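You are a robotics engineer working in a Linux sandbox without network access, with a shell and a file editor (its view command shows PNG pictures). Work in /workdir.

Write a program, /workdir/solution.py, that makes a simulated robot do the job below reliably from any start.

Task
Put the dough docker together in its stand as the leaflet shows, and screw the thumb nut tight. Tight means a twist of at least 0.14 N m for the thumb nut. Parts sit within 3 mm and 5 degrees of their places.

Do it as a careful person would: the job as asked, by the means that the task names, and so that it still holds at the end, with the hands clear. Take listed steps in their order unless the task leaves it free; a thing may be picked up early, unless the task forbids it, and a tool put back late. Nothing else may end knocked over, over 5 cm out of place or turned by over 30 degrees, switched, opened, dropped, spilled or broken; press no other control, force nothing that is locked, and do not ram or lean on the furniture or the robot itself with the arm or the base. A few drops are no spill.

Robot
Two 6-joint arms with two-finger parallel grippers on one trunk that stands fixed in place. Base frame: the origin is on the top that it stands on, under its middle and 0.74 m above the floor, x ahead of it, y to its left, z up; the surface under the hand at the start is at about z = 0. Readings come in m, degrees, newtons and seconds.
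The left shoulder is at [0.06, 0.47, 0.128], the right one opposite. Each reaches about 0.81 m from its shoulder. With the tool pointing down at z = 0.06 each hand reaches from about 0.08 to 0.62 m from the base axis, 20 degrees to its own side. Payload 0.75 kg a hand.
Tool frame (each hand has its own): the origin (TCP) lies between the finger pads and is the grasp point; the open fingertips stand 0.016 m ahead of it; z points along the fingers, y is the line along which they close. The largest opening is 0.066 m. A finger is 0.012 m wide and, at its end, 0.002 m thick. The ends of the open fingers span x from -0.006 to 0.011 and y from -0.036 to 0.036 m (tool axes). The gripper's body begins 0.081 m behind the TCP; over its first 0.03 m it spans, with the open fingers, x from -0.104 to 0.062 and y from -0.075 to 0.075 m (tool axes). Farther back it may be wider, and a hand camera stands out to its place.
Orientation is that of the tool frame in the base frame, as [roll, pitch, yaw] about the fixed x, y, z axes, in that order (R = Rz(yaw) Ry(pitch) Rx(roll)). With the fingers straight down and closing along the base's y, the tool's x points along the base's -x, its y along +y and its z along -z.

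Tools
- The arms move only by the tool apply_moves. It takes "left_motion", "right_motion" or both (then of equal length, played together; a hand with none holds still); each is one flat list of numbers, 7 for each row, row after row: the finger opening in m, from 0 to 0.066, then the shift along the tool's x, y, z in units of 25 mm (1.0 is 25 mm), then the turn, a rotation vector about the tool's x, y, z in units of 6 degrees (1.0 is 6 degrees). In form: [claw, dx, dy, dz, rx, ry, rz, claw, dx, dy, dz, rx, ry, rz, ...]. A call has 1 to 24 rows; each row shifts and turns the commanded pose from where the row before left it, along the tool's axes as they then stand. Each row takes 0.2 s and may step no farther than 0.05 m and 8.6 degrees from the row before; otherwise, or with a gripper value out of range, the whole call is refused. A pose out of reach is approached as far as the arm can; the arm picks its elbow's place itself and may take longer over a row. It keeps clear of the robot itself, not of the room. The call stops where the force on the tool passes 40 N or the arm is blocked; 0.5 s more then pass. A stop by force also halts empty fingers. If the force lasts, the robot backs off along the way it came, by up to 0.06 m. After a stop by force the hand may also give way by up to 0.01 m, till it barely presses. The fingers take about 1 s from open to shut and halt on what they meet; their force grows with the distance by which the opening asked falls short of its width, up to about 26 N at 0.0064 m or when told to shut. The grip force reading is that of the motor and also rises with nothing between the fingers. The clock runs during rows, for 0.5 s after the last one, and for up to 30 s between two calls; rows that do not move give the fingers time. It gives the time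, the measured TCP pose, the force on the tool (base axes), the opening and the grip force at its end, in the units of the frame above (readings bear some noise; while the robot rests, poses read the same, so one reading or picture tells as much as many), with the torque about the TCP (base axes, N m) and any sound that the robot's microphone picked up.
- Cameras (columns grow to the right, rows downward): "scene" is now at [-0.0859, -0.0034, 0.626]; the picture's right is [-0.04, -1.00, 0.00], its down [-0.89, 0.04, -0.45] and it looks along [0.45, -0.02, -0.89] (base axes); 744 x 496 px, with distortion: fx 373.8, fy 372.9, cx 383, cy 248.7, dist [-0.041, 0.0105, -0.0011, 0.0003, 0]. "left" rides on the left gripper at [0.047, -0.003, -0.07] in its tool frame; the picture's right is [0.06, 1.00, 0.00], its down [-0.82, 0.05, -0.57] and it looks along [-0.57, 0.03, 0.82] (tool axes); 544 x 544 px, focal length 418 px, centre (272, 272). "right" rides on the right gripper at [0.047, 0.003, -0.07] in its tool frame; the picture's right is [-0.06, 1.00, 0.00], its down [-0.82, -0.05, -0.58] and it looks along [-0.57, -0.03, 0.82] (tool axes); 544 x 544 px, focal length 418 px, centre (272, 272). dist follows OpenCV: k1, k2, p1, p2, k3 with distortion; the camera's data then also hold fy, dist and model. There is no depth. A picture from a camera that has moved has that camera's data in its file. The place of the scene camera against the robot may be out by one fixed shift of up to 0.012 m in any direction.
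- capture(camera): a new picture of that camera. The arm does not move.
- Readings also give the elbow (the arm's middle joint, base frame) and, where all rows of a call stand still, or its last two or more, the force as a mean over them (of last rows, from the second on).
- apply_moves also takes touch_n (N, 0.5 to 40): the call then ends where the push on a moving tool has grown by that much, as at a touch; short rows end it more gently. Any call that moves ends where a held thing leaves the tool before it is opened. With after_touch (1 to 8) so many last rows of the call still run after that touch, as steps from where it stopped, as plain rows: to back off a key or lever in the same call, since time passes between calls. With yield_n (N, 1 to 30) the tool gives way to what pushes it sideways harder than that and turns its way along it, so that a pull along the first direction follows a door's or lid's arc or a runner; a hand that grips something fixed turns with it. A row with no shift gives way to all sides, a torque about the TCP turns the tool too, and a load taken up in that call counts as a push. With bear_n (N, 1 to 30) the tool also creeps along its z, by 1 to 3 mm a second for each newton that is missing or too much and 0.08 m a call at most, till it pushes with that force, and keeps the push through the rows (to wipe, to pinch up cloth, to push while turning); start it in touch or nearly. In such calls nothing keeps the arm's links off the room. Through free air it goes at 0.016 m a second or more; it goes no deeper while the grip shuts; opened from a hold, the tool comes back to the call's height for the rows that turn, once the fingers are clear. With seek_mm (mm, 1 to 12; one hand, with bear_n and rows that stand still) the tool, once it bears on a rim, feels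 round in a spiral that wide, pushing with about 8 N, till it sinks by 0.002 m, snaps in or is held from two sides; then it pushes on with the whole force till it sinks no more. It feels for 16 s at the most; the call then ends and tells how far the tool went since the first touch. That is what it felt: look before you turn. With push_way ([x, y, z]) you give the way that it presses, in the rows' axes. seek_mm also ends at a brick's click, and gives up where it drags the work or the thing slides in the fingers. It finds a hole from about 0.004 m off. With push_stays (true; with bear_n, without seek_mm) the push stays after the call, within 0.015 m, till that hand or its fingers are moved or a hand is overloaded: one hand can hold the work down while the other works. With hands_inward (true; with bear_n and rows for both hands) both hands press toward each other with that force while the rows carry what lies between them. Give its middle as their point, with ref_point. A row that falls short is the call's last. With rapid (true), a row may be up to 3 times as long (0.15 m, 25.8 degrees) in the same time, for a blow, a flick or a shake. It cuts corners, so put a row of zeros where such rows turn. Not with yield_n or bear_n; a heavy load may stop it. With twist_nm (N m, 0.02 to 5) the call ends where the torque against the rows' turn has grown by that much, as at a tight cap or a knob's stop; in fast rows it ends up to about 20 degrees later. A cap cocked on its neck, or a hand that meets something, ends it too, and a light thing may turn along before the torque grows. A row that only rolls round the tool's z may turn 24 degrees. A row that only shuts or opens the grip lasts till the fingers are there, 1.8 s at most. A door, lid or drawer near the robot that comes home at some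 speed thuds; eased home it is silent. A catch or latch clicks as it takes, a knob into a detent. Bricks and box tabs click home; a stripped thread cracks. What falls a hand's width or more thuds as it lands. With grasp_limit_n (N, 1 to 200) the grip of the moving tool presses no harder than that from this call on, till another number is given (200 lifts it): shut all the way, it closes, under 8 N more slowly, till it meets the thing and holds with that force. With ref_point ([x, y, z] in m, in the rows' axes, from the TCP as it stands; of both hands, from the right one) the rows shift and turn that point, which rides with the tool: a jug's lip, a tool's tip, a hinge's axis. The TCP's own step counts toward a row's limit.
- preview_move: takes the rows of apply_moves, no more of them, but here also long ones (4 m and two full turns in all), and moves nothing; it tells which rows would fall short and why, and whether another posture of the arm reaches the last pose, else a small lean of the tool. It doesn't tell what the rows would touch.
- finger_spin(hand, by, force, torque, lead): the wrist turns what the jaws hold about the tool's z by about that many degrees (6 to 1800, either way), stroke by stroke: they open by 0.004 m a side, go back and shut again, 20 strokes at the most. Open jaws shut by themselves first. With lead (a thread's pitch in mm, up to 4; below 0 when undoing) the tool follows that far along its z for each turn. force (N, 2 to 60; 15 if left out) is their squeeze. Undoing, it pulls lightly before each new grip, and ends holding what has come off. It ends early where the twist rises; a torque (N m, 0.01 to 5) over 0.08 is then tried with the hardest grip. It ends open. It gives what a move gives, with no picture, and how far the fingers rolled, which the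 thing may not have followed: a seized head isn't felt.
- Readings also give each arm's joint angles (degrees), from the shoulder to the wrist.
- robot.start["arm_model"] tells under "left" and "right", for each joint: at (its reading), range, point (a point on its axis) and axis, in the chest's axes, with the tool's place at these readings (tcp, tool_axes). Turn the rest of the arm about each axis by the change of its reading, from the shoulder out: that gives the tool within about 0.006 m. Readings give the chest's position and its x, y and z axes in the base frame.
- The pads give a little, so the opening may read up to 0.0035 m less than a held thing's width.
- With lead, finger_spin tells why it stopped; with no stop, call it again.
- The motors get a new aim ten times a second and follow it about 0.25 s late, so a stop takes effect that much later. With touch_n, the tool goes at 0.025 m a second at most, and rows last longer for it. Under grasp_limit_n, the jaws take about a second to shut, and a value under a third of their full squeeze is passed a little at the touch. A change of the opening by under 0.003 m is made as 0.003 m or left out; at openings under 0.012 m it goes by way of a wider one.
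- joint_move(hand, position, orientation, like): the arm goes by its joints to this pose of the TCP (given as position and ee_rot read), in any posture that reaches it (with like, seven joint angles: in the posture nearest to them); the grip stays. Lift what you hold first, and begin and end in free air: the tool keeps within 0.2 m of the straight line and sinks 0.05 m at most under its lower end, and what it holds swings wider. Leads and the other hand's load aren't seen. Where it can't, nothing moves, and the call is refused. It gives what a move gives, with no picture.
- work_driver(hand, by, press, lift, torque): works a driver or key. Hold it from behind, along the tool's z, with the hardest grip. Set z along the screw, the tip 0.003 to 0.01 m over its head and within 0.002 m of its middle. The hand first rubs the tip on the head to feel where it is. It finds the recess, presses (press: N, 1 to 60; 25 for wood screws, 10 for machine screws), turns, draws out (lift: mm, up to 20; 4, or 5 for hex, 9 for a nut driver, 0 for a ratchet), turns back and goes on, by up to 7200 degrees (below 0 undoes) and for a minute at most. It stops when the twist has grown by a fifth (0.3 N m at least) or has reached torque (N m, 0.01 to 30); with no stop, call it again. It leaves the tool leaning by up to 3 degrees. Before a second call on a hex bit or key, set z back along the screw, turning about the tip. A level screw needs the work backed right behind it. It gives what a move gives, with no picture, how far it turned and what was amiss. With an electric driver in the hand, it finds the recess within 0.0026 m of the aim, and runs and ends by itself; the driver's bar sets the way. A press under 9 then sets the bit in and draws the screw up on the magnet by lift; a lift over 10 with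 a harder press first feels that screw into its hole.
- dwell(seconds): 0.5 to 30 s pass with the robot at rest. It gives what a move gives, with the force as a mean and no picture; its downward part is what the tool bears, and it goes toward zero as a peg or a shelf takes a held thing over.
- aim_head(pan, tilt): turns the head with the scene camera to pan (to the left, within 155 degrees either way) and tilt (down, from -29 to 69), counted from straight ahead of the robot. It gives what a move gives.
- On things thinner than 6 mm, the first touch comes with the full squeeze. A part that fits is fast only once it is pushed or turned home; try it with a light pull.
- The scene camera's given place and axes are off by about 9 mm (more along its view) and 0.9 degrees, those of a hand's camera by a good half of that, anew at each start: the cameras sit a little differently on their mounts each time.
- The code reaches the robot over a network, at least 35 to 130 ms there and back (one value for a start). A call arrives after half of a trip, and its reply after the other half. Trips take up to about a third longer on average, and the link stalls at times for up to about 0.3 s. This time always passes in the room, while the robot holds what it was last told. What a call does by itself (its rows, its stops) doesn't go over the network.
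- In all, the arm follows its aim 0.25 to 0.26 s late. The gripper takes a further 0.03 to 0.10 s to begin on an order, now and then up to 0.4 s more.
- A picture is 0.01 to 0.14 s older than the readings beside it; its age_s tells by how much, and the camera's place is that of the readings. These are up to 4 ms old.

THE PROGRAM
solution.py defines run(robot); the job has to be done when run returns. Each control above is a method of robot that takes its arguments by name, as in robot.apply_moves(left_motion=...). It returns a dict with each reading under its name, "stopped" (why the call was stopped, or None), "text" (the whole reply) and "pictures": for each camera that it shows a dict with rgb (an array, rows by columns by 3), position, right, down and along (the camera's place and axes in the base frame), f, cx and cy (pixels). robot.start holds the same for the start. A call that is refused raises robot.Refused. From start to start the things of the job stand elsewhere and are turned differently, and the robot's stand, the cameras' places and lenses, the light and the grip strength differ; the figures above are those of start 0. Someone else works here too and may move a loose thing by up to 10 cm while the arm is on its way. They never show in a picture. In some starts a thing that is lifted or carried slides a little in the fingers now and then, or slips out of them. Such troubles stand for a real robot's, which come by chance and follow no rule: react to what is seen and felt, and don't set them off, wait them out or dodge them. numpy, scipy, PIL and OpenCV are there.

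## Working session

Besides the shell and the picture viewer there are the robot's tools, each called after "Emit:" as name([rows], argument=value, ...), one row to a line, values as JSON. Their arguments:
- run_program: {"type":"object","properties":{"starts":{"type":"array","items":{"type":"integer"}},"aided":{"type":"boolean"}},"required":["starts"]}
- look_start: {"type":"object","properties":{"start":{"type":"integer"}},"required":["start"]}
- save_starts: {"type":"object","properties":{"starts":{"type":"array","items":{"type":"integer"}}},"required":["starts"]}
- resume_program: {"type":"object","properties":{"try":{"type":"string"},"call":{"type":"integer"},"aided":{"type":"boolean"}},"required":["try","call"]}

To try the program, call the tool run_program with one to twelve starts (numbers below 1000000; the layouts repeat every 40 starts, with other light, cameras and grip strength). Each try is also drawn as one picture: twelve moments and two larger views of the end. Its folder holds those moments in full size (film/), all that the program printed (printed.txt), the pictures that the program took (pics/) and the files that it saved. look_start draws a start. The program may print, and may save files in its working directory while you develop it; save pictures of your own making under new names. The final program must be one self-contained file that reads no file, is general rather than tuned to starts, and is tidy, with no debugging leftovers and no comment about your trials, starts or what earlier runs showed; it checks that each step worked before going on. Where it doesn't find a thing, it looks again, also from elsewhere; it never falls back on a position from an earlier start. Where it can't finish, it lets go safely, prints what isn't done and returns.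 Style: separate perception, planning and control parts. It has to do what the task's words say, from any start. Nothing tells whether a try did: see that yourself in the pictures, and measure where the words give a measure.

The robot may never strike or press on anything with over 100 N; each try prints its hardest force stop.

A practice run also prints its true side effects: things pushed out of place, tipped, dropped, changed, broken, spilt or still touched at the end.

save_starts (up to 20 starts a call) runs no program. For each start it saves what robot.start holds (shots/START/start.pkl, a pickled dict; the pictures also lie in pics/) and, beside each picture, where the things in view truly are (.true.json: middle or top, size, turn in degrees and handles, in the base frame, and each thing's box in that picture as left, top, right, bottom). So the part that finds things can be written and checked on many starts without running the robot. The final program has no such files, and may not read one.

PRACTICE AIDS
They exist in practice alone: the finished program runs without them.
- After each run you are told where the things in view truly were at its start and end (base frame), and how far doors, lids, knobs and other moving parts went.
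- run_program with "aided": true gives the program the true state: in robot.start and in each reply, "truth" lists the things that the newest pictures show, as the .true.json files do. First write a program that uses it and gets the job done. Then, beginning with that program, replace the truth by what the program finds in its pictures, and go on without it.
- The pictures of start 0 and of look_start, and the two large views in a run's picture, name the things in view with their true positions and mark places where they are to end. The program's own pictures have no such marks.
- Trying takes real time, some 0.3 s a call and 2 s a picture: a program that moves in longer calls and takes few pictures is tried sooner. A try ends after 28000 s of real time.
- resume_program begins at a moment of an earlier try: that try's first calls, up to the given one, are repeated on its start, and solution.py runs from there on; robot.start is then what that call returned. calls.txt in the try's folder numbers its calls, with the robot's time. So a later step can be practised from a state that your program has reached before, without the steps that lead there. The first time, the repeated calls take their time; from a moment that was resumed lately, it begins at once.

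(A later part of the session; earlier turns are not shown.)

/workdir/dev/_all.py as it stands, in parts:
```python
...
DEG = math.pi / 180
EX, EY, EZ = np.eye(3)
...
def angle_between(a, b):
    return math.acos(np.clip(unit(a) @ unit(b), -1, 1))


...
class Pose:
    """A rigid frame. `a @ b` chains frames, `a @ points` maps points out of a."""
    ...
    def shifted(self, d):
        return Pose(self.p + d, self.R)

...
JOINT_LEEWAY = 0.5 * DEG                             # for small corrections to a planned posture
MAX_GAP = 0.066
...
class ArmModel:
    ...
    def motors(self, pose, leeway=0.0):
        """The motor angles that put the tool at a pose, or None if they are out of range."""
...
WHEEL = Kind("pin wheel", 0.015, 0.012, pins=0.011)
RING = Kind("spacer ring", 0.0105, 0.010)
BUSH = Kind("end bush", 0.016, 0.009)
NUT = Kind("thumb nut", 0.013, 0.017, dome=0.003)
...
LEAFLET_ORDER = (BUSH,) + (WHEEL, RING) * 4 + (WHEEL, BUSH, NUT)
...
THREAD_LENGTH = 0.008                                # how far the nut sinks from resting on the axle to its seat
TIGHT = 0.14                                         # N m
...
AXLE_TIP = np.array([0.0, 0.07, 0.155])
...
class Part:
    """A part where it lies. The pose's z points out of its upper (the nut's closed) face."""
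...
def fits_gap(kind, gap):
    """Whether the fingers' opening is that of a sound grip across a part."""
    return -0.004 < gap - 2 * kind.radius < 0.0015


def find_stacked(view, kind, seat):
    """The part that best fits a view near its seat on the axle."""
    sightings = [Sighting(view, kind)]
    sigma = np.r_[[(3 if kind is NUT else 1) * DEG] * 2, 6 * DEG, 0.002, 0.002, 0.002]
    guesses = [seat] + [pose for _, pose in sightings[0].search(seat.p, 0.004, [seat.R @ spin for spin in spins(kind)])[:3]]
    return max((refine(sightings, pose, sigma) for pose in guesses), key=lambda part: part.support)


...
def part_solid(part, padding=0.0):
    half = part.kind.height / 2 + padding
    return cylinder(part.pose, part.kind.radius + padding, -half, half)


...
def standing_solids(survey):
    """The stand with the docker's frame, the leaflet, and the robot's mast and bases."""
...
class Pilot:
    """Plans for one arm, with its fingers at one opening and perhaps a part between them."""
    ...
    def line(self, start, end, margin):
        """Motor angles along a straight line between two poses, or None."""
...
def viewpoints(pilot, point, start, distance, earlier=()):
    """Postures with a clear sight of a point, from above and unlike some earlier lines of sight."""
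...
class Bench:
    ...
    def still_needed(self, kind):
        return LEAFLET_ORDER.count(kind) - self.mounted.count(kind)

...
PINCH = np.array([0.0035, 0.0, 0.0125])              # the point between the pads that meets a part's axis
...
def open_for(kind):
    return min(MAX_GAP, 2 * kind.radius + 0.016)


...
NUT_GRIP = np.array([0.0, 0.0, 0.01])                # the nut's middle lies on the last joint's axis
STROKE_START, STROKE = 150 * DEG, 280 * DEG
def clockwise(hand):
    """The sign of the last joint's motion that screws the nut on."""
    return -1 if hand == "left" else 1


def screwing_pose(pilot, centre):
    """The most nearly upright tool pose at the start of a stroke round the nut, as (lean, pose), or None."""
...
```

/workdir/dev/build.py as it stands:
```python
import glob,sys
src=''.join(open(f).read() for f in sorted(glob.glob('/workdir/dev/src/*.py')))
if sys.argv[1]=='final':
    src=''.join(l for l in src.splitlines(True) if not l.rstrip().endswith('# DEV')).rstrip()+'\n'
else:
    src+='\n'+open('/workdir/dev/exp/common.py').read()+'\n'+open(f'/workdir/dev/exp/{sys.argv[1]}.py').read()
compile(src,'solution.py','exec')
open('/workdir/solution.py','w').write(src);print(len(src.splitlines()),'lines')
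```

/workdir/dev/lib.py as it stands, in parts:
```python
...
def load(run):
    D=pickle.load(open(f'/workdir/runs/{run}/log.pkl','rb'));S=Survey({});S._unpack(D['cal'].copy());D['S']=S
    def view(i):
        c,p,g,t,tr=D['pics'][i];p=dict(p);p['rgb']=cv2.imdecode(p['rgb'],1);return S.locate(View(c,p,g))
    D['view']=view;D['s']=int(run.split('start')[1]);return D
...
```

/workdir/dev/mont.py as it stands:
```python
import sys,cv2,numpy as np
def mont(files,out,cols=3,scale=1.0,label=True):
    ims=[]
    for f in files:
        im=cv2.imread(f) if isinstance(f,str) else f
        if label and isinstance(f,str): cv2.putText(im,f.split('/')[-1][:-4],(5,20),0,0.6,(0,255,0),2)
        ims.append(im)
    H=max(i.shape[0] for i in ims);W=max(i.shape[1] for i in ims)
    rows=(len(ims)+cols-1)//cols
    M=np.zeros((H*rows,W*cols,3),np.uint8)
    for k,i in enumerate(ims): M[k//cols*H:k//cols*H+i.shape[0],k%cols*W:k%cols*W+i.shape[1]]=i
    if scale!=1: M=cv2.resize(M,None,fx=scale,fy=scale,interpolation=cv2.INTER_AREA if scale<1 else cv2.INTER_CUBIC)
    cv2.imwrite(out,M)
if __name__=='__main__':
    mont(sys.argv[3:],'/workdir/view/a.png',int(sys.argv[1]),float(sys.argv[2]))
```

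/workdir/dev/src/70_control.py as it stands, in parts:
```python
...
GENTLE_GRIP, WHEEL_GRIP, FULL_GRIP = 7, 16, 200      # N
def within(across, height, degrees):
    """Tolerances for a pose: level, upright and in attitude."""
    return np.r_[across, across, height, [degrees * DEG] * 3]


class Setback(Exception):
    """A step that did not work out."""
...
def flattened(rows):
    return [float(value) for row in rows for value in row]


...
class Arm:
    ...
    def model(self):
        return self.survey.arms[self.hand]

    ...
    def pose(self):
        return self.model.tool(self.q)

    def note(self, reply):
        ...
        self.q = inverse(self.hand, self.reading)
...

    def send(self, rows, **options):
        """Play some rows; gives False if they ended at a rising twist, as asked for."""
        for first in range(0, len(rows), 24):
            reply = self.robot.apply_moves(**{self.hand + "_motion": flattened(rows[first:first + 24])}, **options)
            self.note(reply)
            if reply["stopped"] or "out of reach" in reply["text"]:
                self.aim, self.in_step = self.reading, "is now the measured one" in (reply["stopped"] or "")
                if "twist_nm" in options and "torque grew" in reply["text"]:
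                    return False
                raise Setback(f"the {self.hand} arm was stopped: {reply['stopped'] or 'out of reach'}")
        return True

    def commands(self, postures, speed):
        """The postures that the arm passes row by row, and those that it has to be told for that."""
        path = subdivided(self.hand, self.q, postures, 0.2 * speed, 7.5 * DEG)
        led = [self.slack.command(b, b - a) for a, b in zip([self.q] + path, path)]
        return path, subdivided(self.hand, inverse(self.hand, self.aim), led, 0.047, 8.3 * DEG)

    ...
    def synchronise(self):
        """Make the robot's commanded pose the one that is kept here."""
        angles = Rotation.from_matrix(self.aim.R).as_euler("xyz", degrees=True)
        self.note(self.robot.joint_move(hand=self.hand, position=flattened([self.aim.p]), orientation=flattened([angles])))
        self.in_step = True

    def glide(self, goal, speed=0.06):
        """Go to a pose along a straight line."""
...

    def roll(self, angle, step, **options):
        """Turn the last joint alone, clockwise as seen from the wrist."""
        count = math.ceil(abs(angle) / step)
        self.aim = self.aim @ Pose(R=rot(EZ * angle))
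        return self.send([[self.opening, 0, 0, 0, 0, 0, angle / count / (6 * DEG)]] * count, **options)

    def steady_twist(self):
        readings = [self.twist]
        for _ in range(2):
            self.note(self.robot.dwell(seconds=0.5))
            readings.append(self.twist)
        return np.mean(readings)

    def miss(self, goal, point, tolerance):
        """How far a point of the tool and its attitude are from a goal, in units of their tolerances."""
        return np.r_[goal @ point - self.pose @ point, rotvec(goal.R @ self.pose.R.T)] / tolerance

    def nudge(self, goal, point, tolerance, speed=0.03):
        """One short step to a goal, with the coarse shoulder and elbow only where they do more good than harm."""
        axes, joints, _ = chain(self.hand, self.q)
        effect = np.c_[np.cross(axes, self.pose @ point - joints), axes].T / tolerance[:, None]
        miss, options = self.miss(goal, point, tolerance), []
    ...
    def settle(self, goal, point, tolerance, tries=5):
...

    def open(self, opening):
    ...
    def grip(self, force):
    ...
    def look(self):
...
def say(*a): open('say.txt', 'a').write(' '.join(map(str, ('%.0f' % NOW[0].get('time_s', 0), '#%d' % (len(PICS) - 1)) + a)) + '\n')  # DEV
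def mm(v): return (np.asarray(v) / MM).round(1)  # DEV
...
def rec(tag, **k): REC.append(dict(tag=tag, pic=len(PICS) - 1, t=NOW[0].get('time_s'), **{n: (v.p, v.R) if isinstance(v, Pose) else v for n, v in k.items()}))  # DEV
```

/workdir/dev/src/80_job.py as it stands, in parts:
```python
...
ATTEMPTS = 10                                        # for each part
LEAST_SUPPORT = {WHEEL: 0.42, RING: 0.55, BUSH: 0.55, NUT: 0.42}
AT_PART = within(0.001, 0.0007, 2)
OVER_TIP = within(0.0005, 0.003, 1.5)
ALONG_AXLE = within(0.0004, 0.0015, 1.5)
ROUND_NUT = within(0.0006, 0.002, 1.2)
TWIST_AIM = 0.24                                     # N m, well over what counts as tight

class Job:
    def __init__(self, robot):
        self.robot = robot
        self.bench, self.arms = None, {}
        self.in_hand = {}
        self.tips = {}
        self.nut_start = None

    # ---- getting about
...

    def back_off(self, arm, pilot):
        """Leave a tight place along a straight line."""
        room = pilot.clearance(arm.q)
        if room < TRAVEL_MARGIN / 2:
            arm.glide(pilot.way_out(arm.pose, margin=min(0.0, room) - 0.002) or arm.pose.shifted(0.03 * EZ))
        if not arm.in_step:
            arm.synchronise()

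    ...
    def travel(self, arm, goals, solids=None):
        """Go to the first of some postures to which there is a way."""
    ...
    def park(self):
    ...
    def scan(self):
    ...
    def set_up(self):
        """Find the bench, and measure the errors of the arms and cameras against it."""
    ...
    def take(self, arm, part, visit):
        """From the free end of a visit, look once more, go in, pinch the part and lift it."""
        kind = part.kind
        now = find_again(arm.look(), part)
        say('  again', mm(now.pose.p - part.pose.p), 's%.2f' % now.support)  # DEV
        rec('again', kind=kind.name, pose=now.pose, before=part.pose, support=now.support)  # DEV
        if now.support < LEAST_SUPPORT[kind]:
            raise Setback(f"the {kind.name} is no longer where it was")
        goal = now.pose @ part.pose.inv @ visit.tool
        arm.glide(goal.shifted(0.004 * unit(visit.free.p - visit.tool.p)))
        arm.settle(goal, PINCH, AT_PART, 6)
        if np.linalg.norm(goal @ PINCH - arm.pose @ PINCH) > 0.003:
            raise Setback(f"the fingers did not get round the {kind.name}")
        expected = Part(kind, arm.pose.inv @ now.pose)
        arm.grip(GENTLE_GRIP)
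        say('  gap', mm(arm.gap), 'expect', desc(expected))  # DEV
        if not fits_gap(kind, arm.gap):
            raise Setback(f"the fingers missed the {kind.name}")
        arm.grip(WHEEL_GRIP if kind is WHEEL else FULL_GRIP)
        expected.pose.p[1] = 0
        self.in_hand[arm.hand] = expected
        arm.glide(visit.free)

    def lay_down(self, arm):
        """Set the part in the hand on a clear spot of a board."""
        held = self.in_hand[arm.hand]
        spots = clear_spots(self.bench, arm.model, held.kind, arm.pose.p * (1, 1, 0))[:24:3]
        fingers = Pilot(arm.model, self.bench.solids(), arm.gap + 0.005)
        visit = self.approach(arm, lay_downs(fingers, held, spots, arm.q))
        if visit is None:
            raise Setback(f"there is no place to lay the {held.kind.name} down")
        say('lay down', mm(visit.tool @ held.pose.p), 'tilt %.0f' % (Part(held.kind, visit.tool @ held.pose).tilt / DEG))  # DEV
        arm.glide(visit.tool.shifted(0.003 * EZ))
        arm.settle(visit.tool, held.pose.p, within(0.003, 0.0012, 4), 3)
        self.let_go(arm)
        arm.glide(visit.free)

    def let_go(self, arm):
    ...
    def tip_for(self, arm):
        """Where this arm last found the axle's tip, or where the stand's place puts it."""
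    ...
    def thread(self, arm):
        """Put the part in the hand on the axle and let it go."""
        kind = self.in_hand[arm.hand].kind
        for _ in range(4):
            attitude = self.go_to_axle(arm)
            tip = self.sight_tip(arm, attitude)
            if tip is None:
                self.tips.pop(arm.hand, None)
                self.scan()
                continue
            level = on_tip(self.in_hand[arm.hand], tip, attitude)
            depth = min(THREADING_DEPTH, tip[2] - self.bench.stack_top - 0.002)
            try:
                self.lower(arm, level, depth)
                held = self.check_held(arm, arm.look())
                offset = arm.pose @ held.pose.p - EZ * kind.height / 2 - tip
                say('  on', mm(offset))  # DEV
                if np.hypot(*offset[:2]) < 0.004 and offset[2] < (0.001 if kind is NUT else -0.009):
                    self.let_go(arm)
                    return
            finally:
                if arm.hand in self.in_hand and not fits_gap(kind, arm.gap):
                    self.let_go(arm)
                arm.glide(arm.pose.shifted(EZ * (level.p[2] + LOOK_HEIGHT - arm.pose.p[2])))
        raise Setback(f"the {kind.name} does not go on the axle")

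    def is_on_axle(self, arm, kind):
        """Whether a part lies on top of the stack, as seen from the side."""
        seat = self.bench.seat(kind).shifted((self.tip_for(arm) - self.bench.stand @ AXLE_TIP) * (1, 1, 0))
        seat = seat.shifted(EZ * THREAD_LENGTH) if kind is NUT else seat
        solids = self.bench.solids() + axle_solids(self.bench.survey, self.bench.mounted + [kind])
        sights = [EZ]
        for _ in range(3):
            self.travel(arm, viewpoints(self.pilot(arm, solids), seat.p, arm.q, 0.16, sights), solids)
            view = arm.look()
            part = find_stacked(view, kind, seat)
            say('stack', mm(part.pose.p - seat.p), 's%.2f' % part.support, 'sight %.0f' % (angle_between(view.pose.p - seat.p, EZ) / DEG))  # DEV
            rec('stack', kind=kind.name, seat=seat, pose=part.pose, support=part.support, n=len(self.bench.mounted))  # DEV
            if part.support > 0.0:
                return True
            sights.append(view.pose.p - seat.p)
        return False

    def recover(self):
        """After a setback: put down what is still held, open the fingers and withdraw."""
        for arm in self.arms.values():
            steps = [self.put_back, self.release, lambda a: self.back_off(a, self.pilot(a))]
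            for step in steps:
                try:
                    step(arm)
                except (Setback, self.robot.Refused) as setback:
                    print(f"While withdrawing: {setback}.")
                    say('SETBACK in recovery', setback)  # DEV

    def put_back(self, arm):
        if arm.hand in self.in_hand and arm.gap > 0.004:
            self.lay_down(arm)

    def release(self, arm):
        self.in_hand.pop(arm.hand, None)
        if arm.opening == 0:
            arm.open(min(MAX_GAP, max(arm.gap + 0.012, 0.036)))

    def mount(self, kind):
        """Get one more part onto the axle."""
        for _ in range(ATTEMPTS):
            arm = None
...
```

```bash
cd /workdir/dev; python3 - <<'E'
def sub(f,a,b):
    s=open(f).read();assert s.count(a)==1,(f,a,s.count(a));open(f,'w').write(s.replace(a,b))
def between(f,a,b,new):
    s=open(f).read();i=s.index(a);j=s.index(b,i) if b else len(s);open(f,'w').write(s[:i]+new+s[j:])
J='src/80_job.py';C='src/70_control.py'
sub(J,'OVER_TIP = within(0.0005, 0.003, 1.5)','OVER_TIP = within(0.0005, 0.004, 1.5)')
sub(J,'TWIST_AIM = 0.24                                     # N m, well over what counts as tight',
 'TWIST_AIM = 0.185                                    # N m: well over tight, too little to wring the frame out of its stand')
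sub(J,'AT_PART =','LEAST_STACKED_SUPPORT = {WHEEL: 0.42, RING: 0.42, BUSH: 0.34, NUT: 0.55}\nAT_PART =')
sub(J,'        self.nut_start = None\n','        self.nut_heights = []\n')
sub(J,'''        arm.settle(goal, PINCH, AT_PART, 6)
''','''        arm.settle(goal, PINCH, AT_PART, 3)
        short = (arm.pose @ PINCH - goal @ PINCH)[2]
        if 0.0015 < short < 0.005:                   # the fingertips have met the board
            say('  met board', mm(short))  # DEV
            goal = goal.shifted(EZ * (short + 0.0005))
        arm.settle(goal, PINCH, AT_PART, 3)
''')
between(J,'    def is_on_axle(',None,'''    def is_on_axle(self, arm, kind):
        """Whether a part lies on top of the stack, as seen from up to three sides."""
        seat = self.seat_for(arm, kind)
        solids = self.bench.solids() + [part_solid(Part(kind, seat), 0.002)]
        sights = [EZ]
        for _ in range(3):
            self.travel(arm, viewpoints(self.pilot(arm, solids), seat.p, arm.q, 0.16, sights), solids)
            view = arm.look()
            part = find_stacked(view, kind, seat)
            say('stack', mm(part.pose.p - seat.p), 's%.2f' % part.support, 'sight %.0f' % (angle_between(view.pose.p - seat.p, EZ) / DEG))  # DEV
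            rec('stack', kind=kind.name, seat=seat, pose=part.pose, support=part.support, n=len(self.bench.mounted))  # DEV
            if part.support > LEAST_STACKED_SUPPORT[kind]:
                return True
            sights.append(view.pose.p - seat.p)
        return False

    def seat_for(self, arm, kind):
        """Where this arm is to expect the next part on the axle."""
        seat = self.bench.seat(kind).shifted((self.tip_for(arm) - self.bench.stand @ AXLE_TIP) * (1, 1, 0))
        return seat.shifted(EZ * (THREAD_LENGTH - self.nut_sunk)) if kind is NUT else seat

    # ---- setbacks

    def attempt(self, step, *arguments):
        """Carry out a step; after a setback, tidy up and give None."""
        try:
            return step(*arguments)
        except Setback as setback:
            print(f"Setback: {setback}.")
            say('SETBACK', setback)  # DEV
            self.recover()
            return None

    def recover(self):
        """Put down what is still held, open the fingers and withdraw."""
        for arm, step in itertools.product(self.arms.values(), (self.put_back, self.release, self.back_off)):
            try:
                step(arm)
            except Setback as setback:
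                print(f"While withdrawing: {setback}.")
                say('SETBACK in recovery', setback)  # DEV

    def put_back(self, arm):
        if arm.hand in self.in_hand and arm.gap > 0.004:
            self.lay_down(arm)

    def release(self, arm):
        self.in_hand.pop(arm.hand, None)
        if arm.opening == 0:
            arm.open(min(MAX_GAP, max(arm.gap + 0.012, 0.036)))

    # ---- screwing

    @property
    def nut_sunk(self):
        return self.nut_heights[0] - self.nut_heights[-1] if self.nut_heights else 0.0

    def screwing_arm(self):
        """The arm that can stand most nearly upright over the nut, and its tool's pose there."""
        solids, centre = standing_solids(self.bench.survey), self.bench.seat(NUT).p + EZ * THREAD_LENGTH
        options = {arm: screwing_pose(Pilot(arm.model, solids, open_for(NUT)), centre) for arm in self.arms.values()}
        if not any(options.values()):
            raise Setback("neither hand can turn the nut")
        arm = min((arm for arm in options if options[arm]), key=lambda a: options[a][0])
        say('screw', arm.hand, 'lean %.1f' % (options[arm][0] / DEG))  # DEV
        return arm, options[arm][1]

    def see_nut(self, arm, expected):
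        nut = find_stacked(arm.look(), NUT, expected)
        say('nut', mm(nut.pose.p), 'tilt %.1f s%.2f' % (nut.tilt / DEG, nut.support))  # DEV
        rec('nut', pose=nut.pose, support=nut.support)  # DEV
        if nut.support < LEAST_STACKED_SUPPORT[NUT]:
            raise Setback("the nut is not where it was on the axle")
        return nut.pose

    def grip_nut(self, arm, centre, attitude):
        goal = Pose(centre - attitude @ NUT_GRIP, attitude)
        if np.linalg.norm(goal.p - arm.pose.p) > 0.008:
            arm.glide(goal.shifted(0.004 * EZ))
        arm.settle(goal, NUT_GRIP, ROUND_NUT)
        if np.hypot(*(arm.pose @ NUT_GRIP - centre)[:2]) > 0.002:
            raise Setback("the fingers did not get round the nut")
        arm.grip(FULL_GRIP)
        if not fits_gap(NUT, arm.gap):
            raise Setback("the fingers missed the nut")

    def wind_up(self, arm, friction):
        """Turn on in small steps until the twist is as aimed for or rises no more; gives the twist that was reached."""
        twists = []
        while len(twists) < 16 and (len(twists) < 5 or max(twists[-3:]) > max(twists[:-3]) + 0.005):
            arm.roll(1.2 * DEG, 1.2 * DEG)
            twists.append(arm.steady_twist() - friction)
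            say('    wind %.3f' % twists[-1], (arm.q / DEG).round(1), arm.reply[arm.hand + '_contact_force'], arm.reply[arm.hand + '_ft_torque'], mm(arm.gap), [(t['centre'], t['yaw'], t['tilt']) for t in arm.reply.get('truth', []) if 'nut' in t['name']])  # DEV
            if twists[-1] > TWIST_AIM:
                break
        say('  wind up', np.round(twists, 2), 'grip', arm.reply[arm.hand + '_finger_force'])  # DEV
        return max(twists)

    def stroke(self, arm, friction):
        """Turn the gripped nut for one stroke or until it resists; gives the twist that was reached."""
        step = (6 if self.nut_sunk < 0.65 * THREAD_LENGTH else 3.5) * DEG
        while True:
            left = STROKE - STROKE_START - clockwise(arm.hand) * arm.q[5]
            if left < 10 * DEG or arm.roll(left, step, twist_nm=0.1):
                return 0.0
            twist = self.wind_up(arm, friction)
            if twist > 0.7 * TIGHT:
                return twist

    def screw(self, arm, tool):
        """Screw the nut down by strokes of the last joint and tighten it; gives the twist."""
        nut = self.seat_for(arm, NUT)
        self.park()
        arm.opening = open_for(NUT)
        self.travel(arm, [arm.model.motors(tool.shifted(0.04 * EZ), JOINT_LEEWAY)],
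                    self.bench.solids() + [part_solid(Part(NUT, nut), 0.002)])
        friction = arm.wrist_friction()
        try:
            for _ in range(20):
                arm.roll(-STROKE_START - clockwise(arm.hand) * arm.q[5], 24 * DEG)
                nut = self.see_nut(arm, nut)
                self.nut_heights.append(nut.p[2])
                self.grip_nut(arm, nut.p, tool.R)
                if len(self.nut_heights) > 2 and self.nut_sunk < 0.001:      # the thread has not taken yet
                    say('  press')  # DEV
                    arm.glide(arm.pose.shifted(-0.002 * EZ))
                twist = self.stroke(arm, friction)
                say('  stroke', (arm.q / DEG).round(1), 'gap', mm(arm.gap), 'twist %.2f' % twist, 'sunk', mm(self.nut_sunk))  # DEV
                seated = self.nut_sunk > 0.55 * THREAD_LENGTH
                if twist and not seated:                                     # cross-threaded: undo it
                    arm.roll(-STROKE_START - 15 * DEG - clockwise(arm.hand) * arm.q[5], 8 * DEG)
                arm.open(open_for(NUT))
                if seated and twist > 1.15 * TIGHT:
                    self.see_nut(arm, nut)
                    return twist
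            raise Setback("the nut does not come tight")
        finally:
            arm.open(open_for(NUT))
            arm.glide(arm.pose.shifted(0.04 * EZ))

    # ---- the whole

    def mount(self, kind):
        """Get one more part onto the axle."""
        for _ in range(ATTEMPTS):
            arm = self.attempt(self.fetch, kind)
            if arm:
                threaded = self.attempt(self.thread, arm)
                seen = self.attempt(self.is_on_axle, arm, kind)
                if seen or threaded and not self.lies_about(kind):
                    return
        raise Setback(f"the {kind.name} could not be put on")

    def lies_about(self, kind):
        """Whether as many parts of a kind lie loose as before one was taken."""
        self.scan()
        say('COUNT', [round(spot.support, 2) for spot in self.bench.loose if spot.kind is kind])  # DEV
        return kind is NUT or sum(spot.kind is kind and spot.support > 0.1 for spot in self.bench.loose) >= self.bench.still_needed(kind)

    def fit_nut(self):
        """Put the nut on and screw it tight, starting anew if it comes off; gives the twist."""
        self.mount(NUT)
        for _ in range(4):
            arm, tool = self.screwing_arm()
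            twist = self.attempt(self.screw, arm, tool)
            if twist:
                return twist
            if self.nut_sunk < 0.002 and not self.attempt(self.is_on_axle, arm, NUT):
                self.nut_heights.clear()
                self.mount(NUT)
        raise Setback("the nut could not be screwed tight")

    def assemble(self):
        self.set_up()
        for kind in LEAFLET_ORDER[:-1]:
            self.mount(kind)
            self.bench.mounted.append(kind)
        twist = self.fit_nut()
        self.bench.mounted.append(NUT)
        print(f"The docker is put together; the nut was tightened with {twist:.2f} N m.")


def run(robot):
    job = Job(robot)
    try:
        job.assemble()
    except Setback as setback:
        say('GAVE UP', setback)  # DEV
        job.recover()
        missing = LEAFLET_ORDER[len(job.bench.mounted):] if job.bench else LEAFLET_ORDER
        print(f"Not finished: {setback}. Still to be fitted: {', '.join(kind.name for kind in missing)}.")
    job.attempt(job.park)
''')
sub(J,'''    def back_off(self, arm, pilot):
        """Leave a tight place along a straight line."""
''','''    def back_off(self, arm, pilot=None):
        """Leave a tight place along a straight line."""
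        pilot = pilot or self.pilot(arm)
''')
sub(J,'''        """Put the part in the hand on the axle and let it go."""''','''        """Put the part in the hand on the axle and let it go; gives True."""''')
sub(J,'''                    self.let_go(arm)
                    return
''','''                    self.let_go(arm)
                    return True
''')
between(C,'    def send(self','    def commands(','''    def call(self, control, **arguments):
        try:
            reply = control(**arguments)
        except self.robot.Refused as refusal:
            self.aim, self.in_step = self.reading, False
            raise Setback(f"a move of the {self.hand} arm was refused: {refusal}") from refusal
        self.note(reply)
        return reply

    def send(self, rows, **options):
        """Play some rows; gives False if they ended at a rising twist, as asked for."""
        for first in range(0, len(rows), 24):
            reply = self.call(self.robot.apply_moves, **{self.hand + "_motion": flattened(rows[first:first + 24])}, **options)
            if reply["stopped"] or "out of reach" in reply["text"]:
                self.aim, self.in_step = self.reading, "is now the measured one" in (reply["stopped"] or "")
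                if "twist_nm" in options and "torque grew" in reply["text"]:
                    return False
                raise Setback(f"the {self.hand} arm was stopped: {reply['stopped'] or 'out of reach'}")
        return True

''')
sub(C,'''self.note(self.robot.joint_move(hand=self.hand, position=flattened([self.aim.p]), orientation=flattened([angles])))''',
 '''self.call(self.robot.joint_move, hand=self.hand, position=flattened([self.aim.p]), orientation=flattened([angles]))''')
between(C,'    def steady_twist(','    def miss(','''    def steady_twist(self):
        first = self.twist
        self.call(self.robot.dwell, seconds=0.5)
        return (first + self.twist) / 2

    def wrist_friction(self):
        """The twist that is read while the last joint turns clockwise in free air."""
        twists = []
        for _ in range(5):
            self.roll(1.2 * DEG, 1.2 * DEG)
            twists.append(self.steady_twist())
        say('friction', np.round(twists, 3))  # DEV
        return max(0.0, np.mean(twists[1:]))

''')
sub(C,'''        self.note(self.robot.dwell(seconds=0.5))
        picture''','''        self.call(self.robot.dwell, seconds=0.5)
        picture''')
sub(C,'count = math.ceil(abs(angle) / step)','count = max(1, math.ceil(abs(angle) / step - 1e-6))')
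E
python3 - <<'E'
import sys;sys.path.insert(0,'/workdir/dev')
from lib import *
D=load('018_start1');print(type(D['pics'][50][4]))
E
python3 build.py dev
```

```text
<class 'list'>
2041 lines
```

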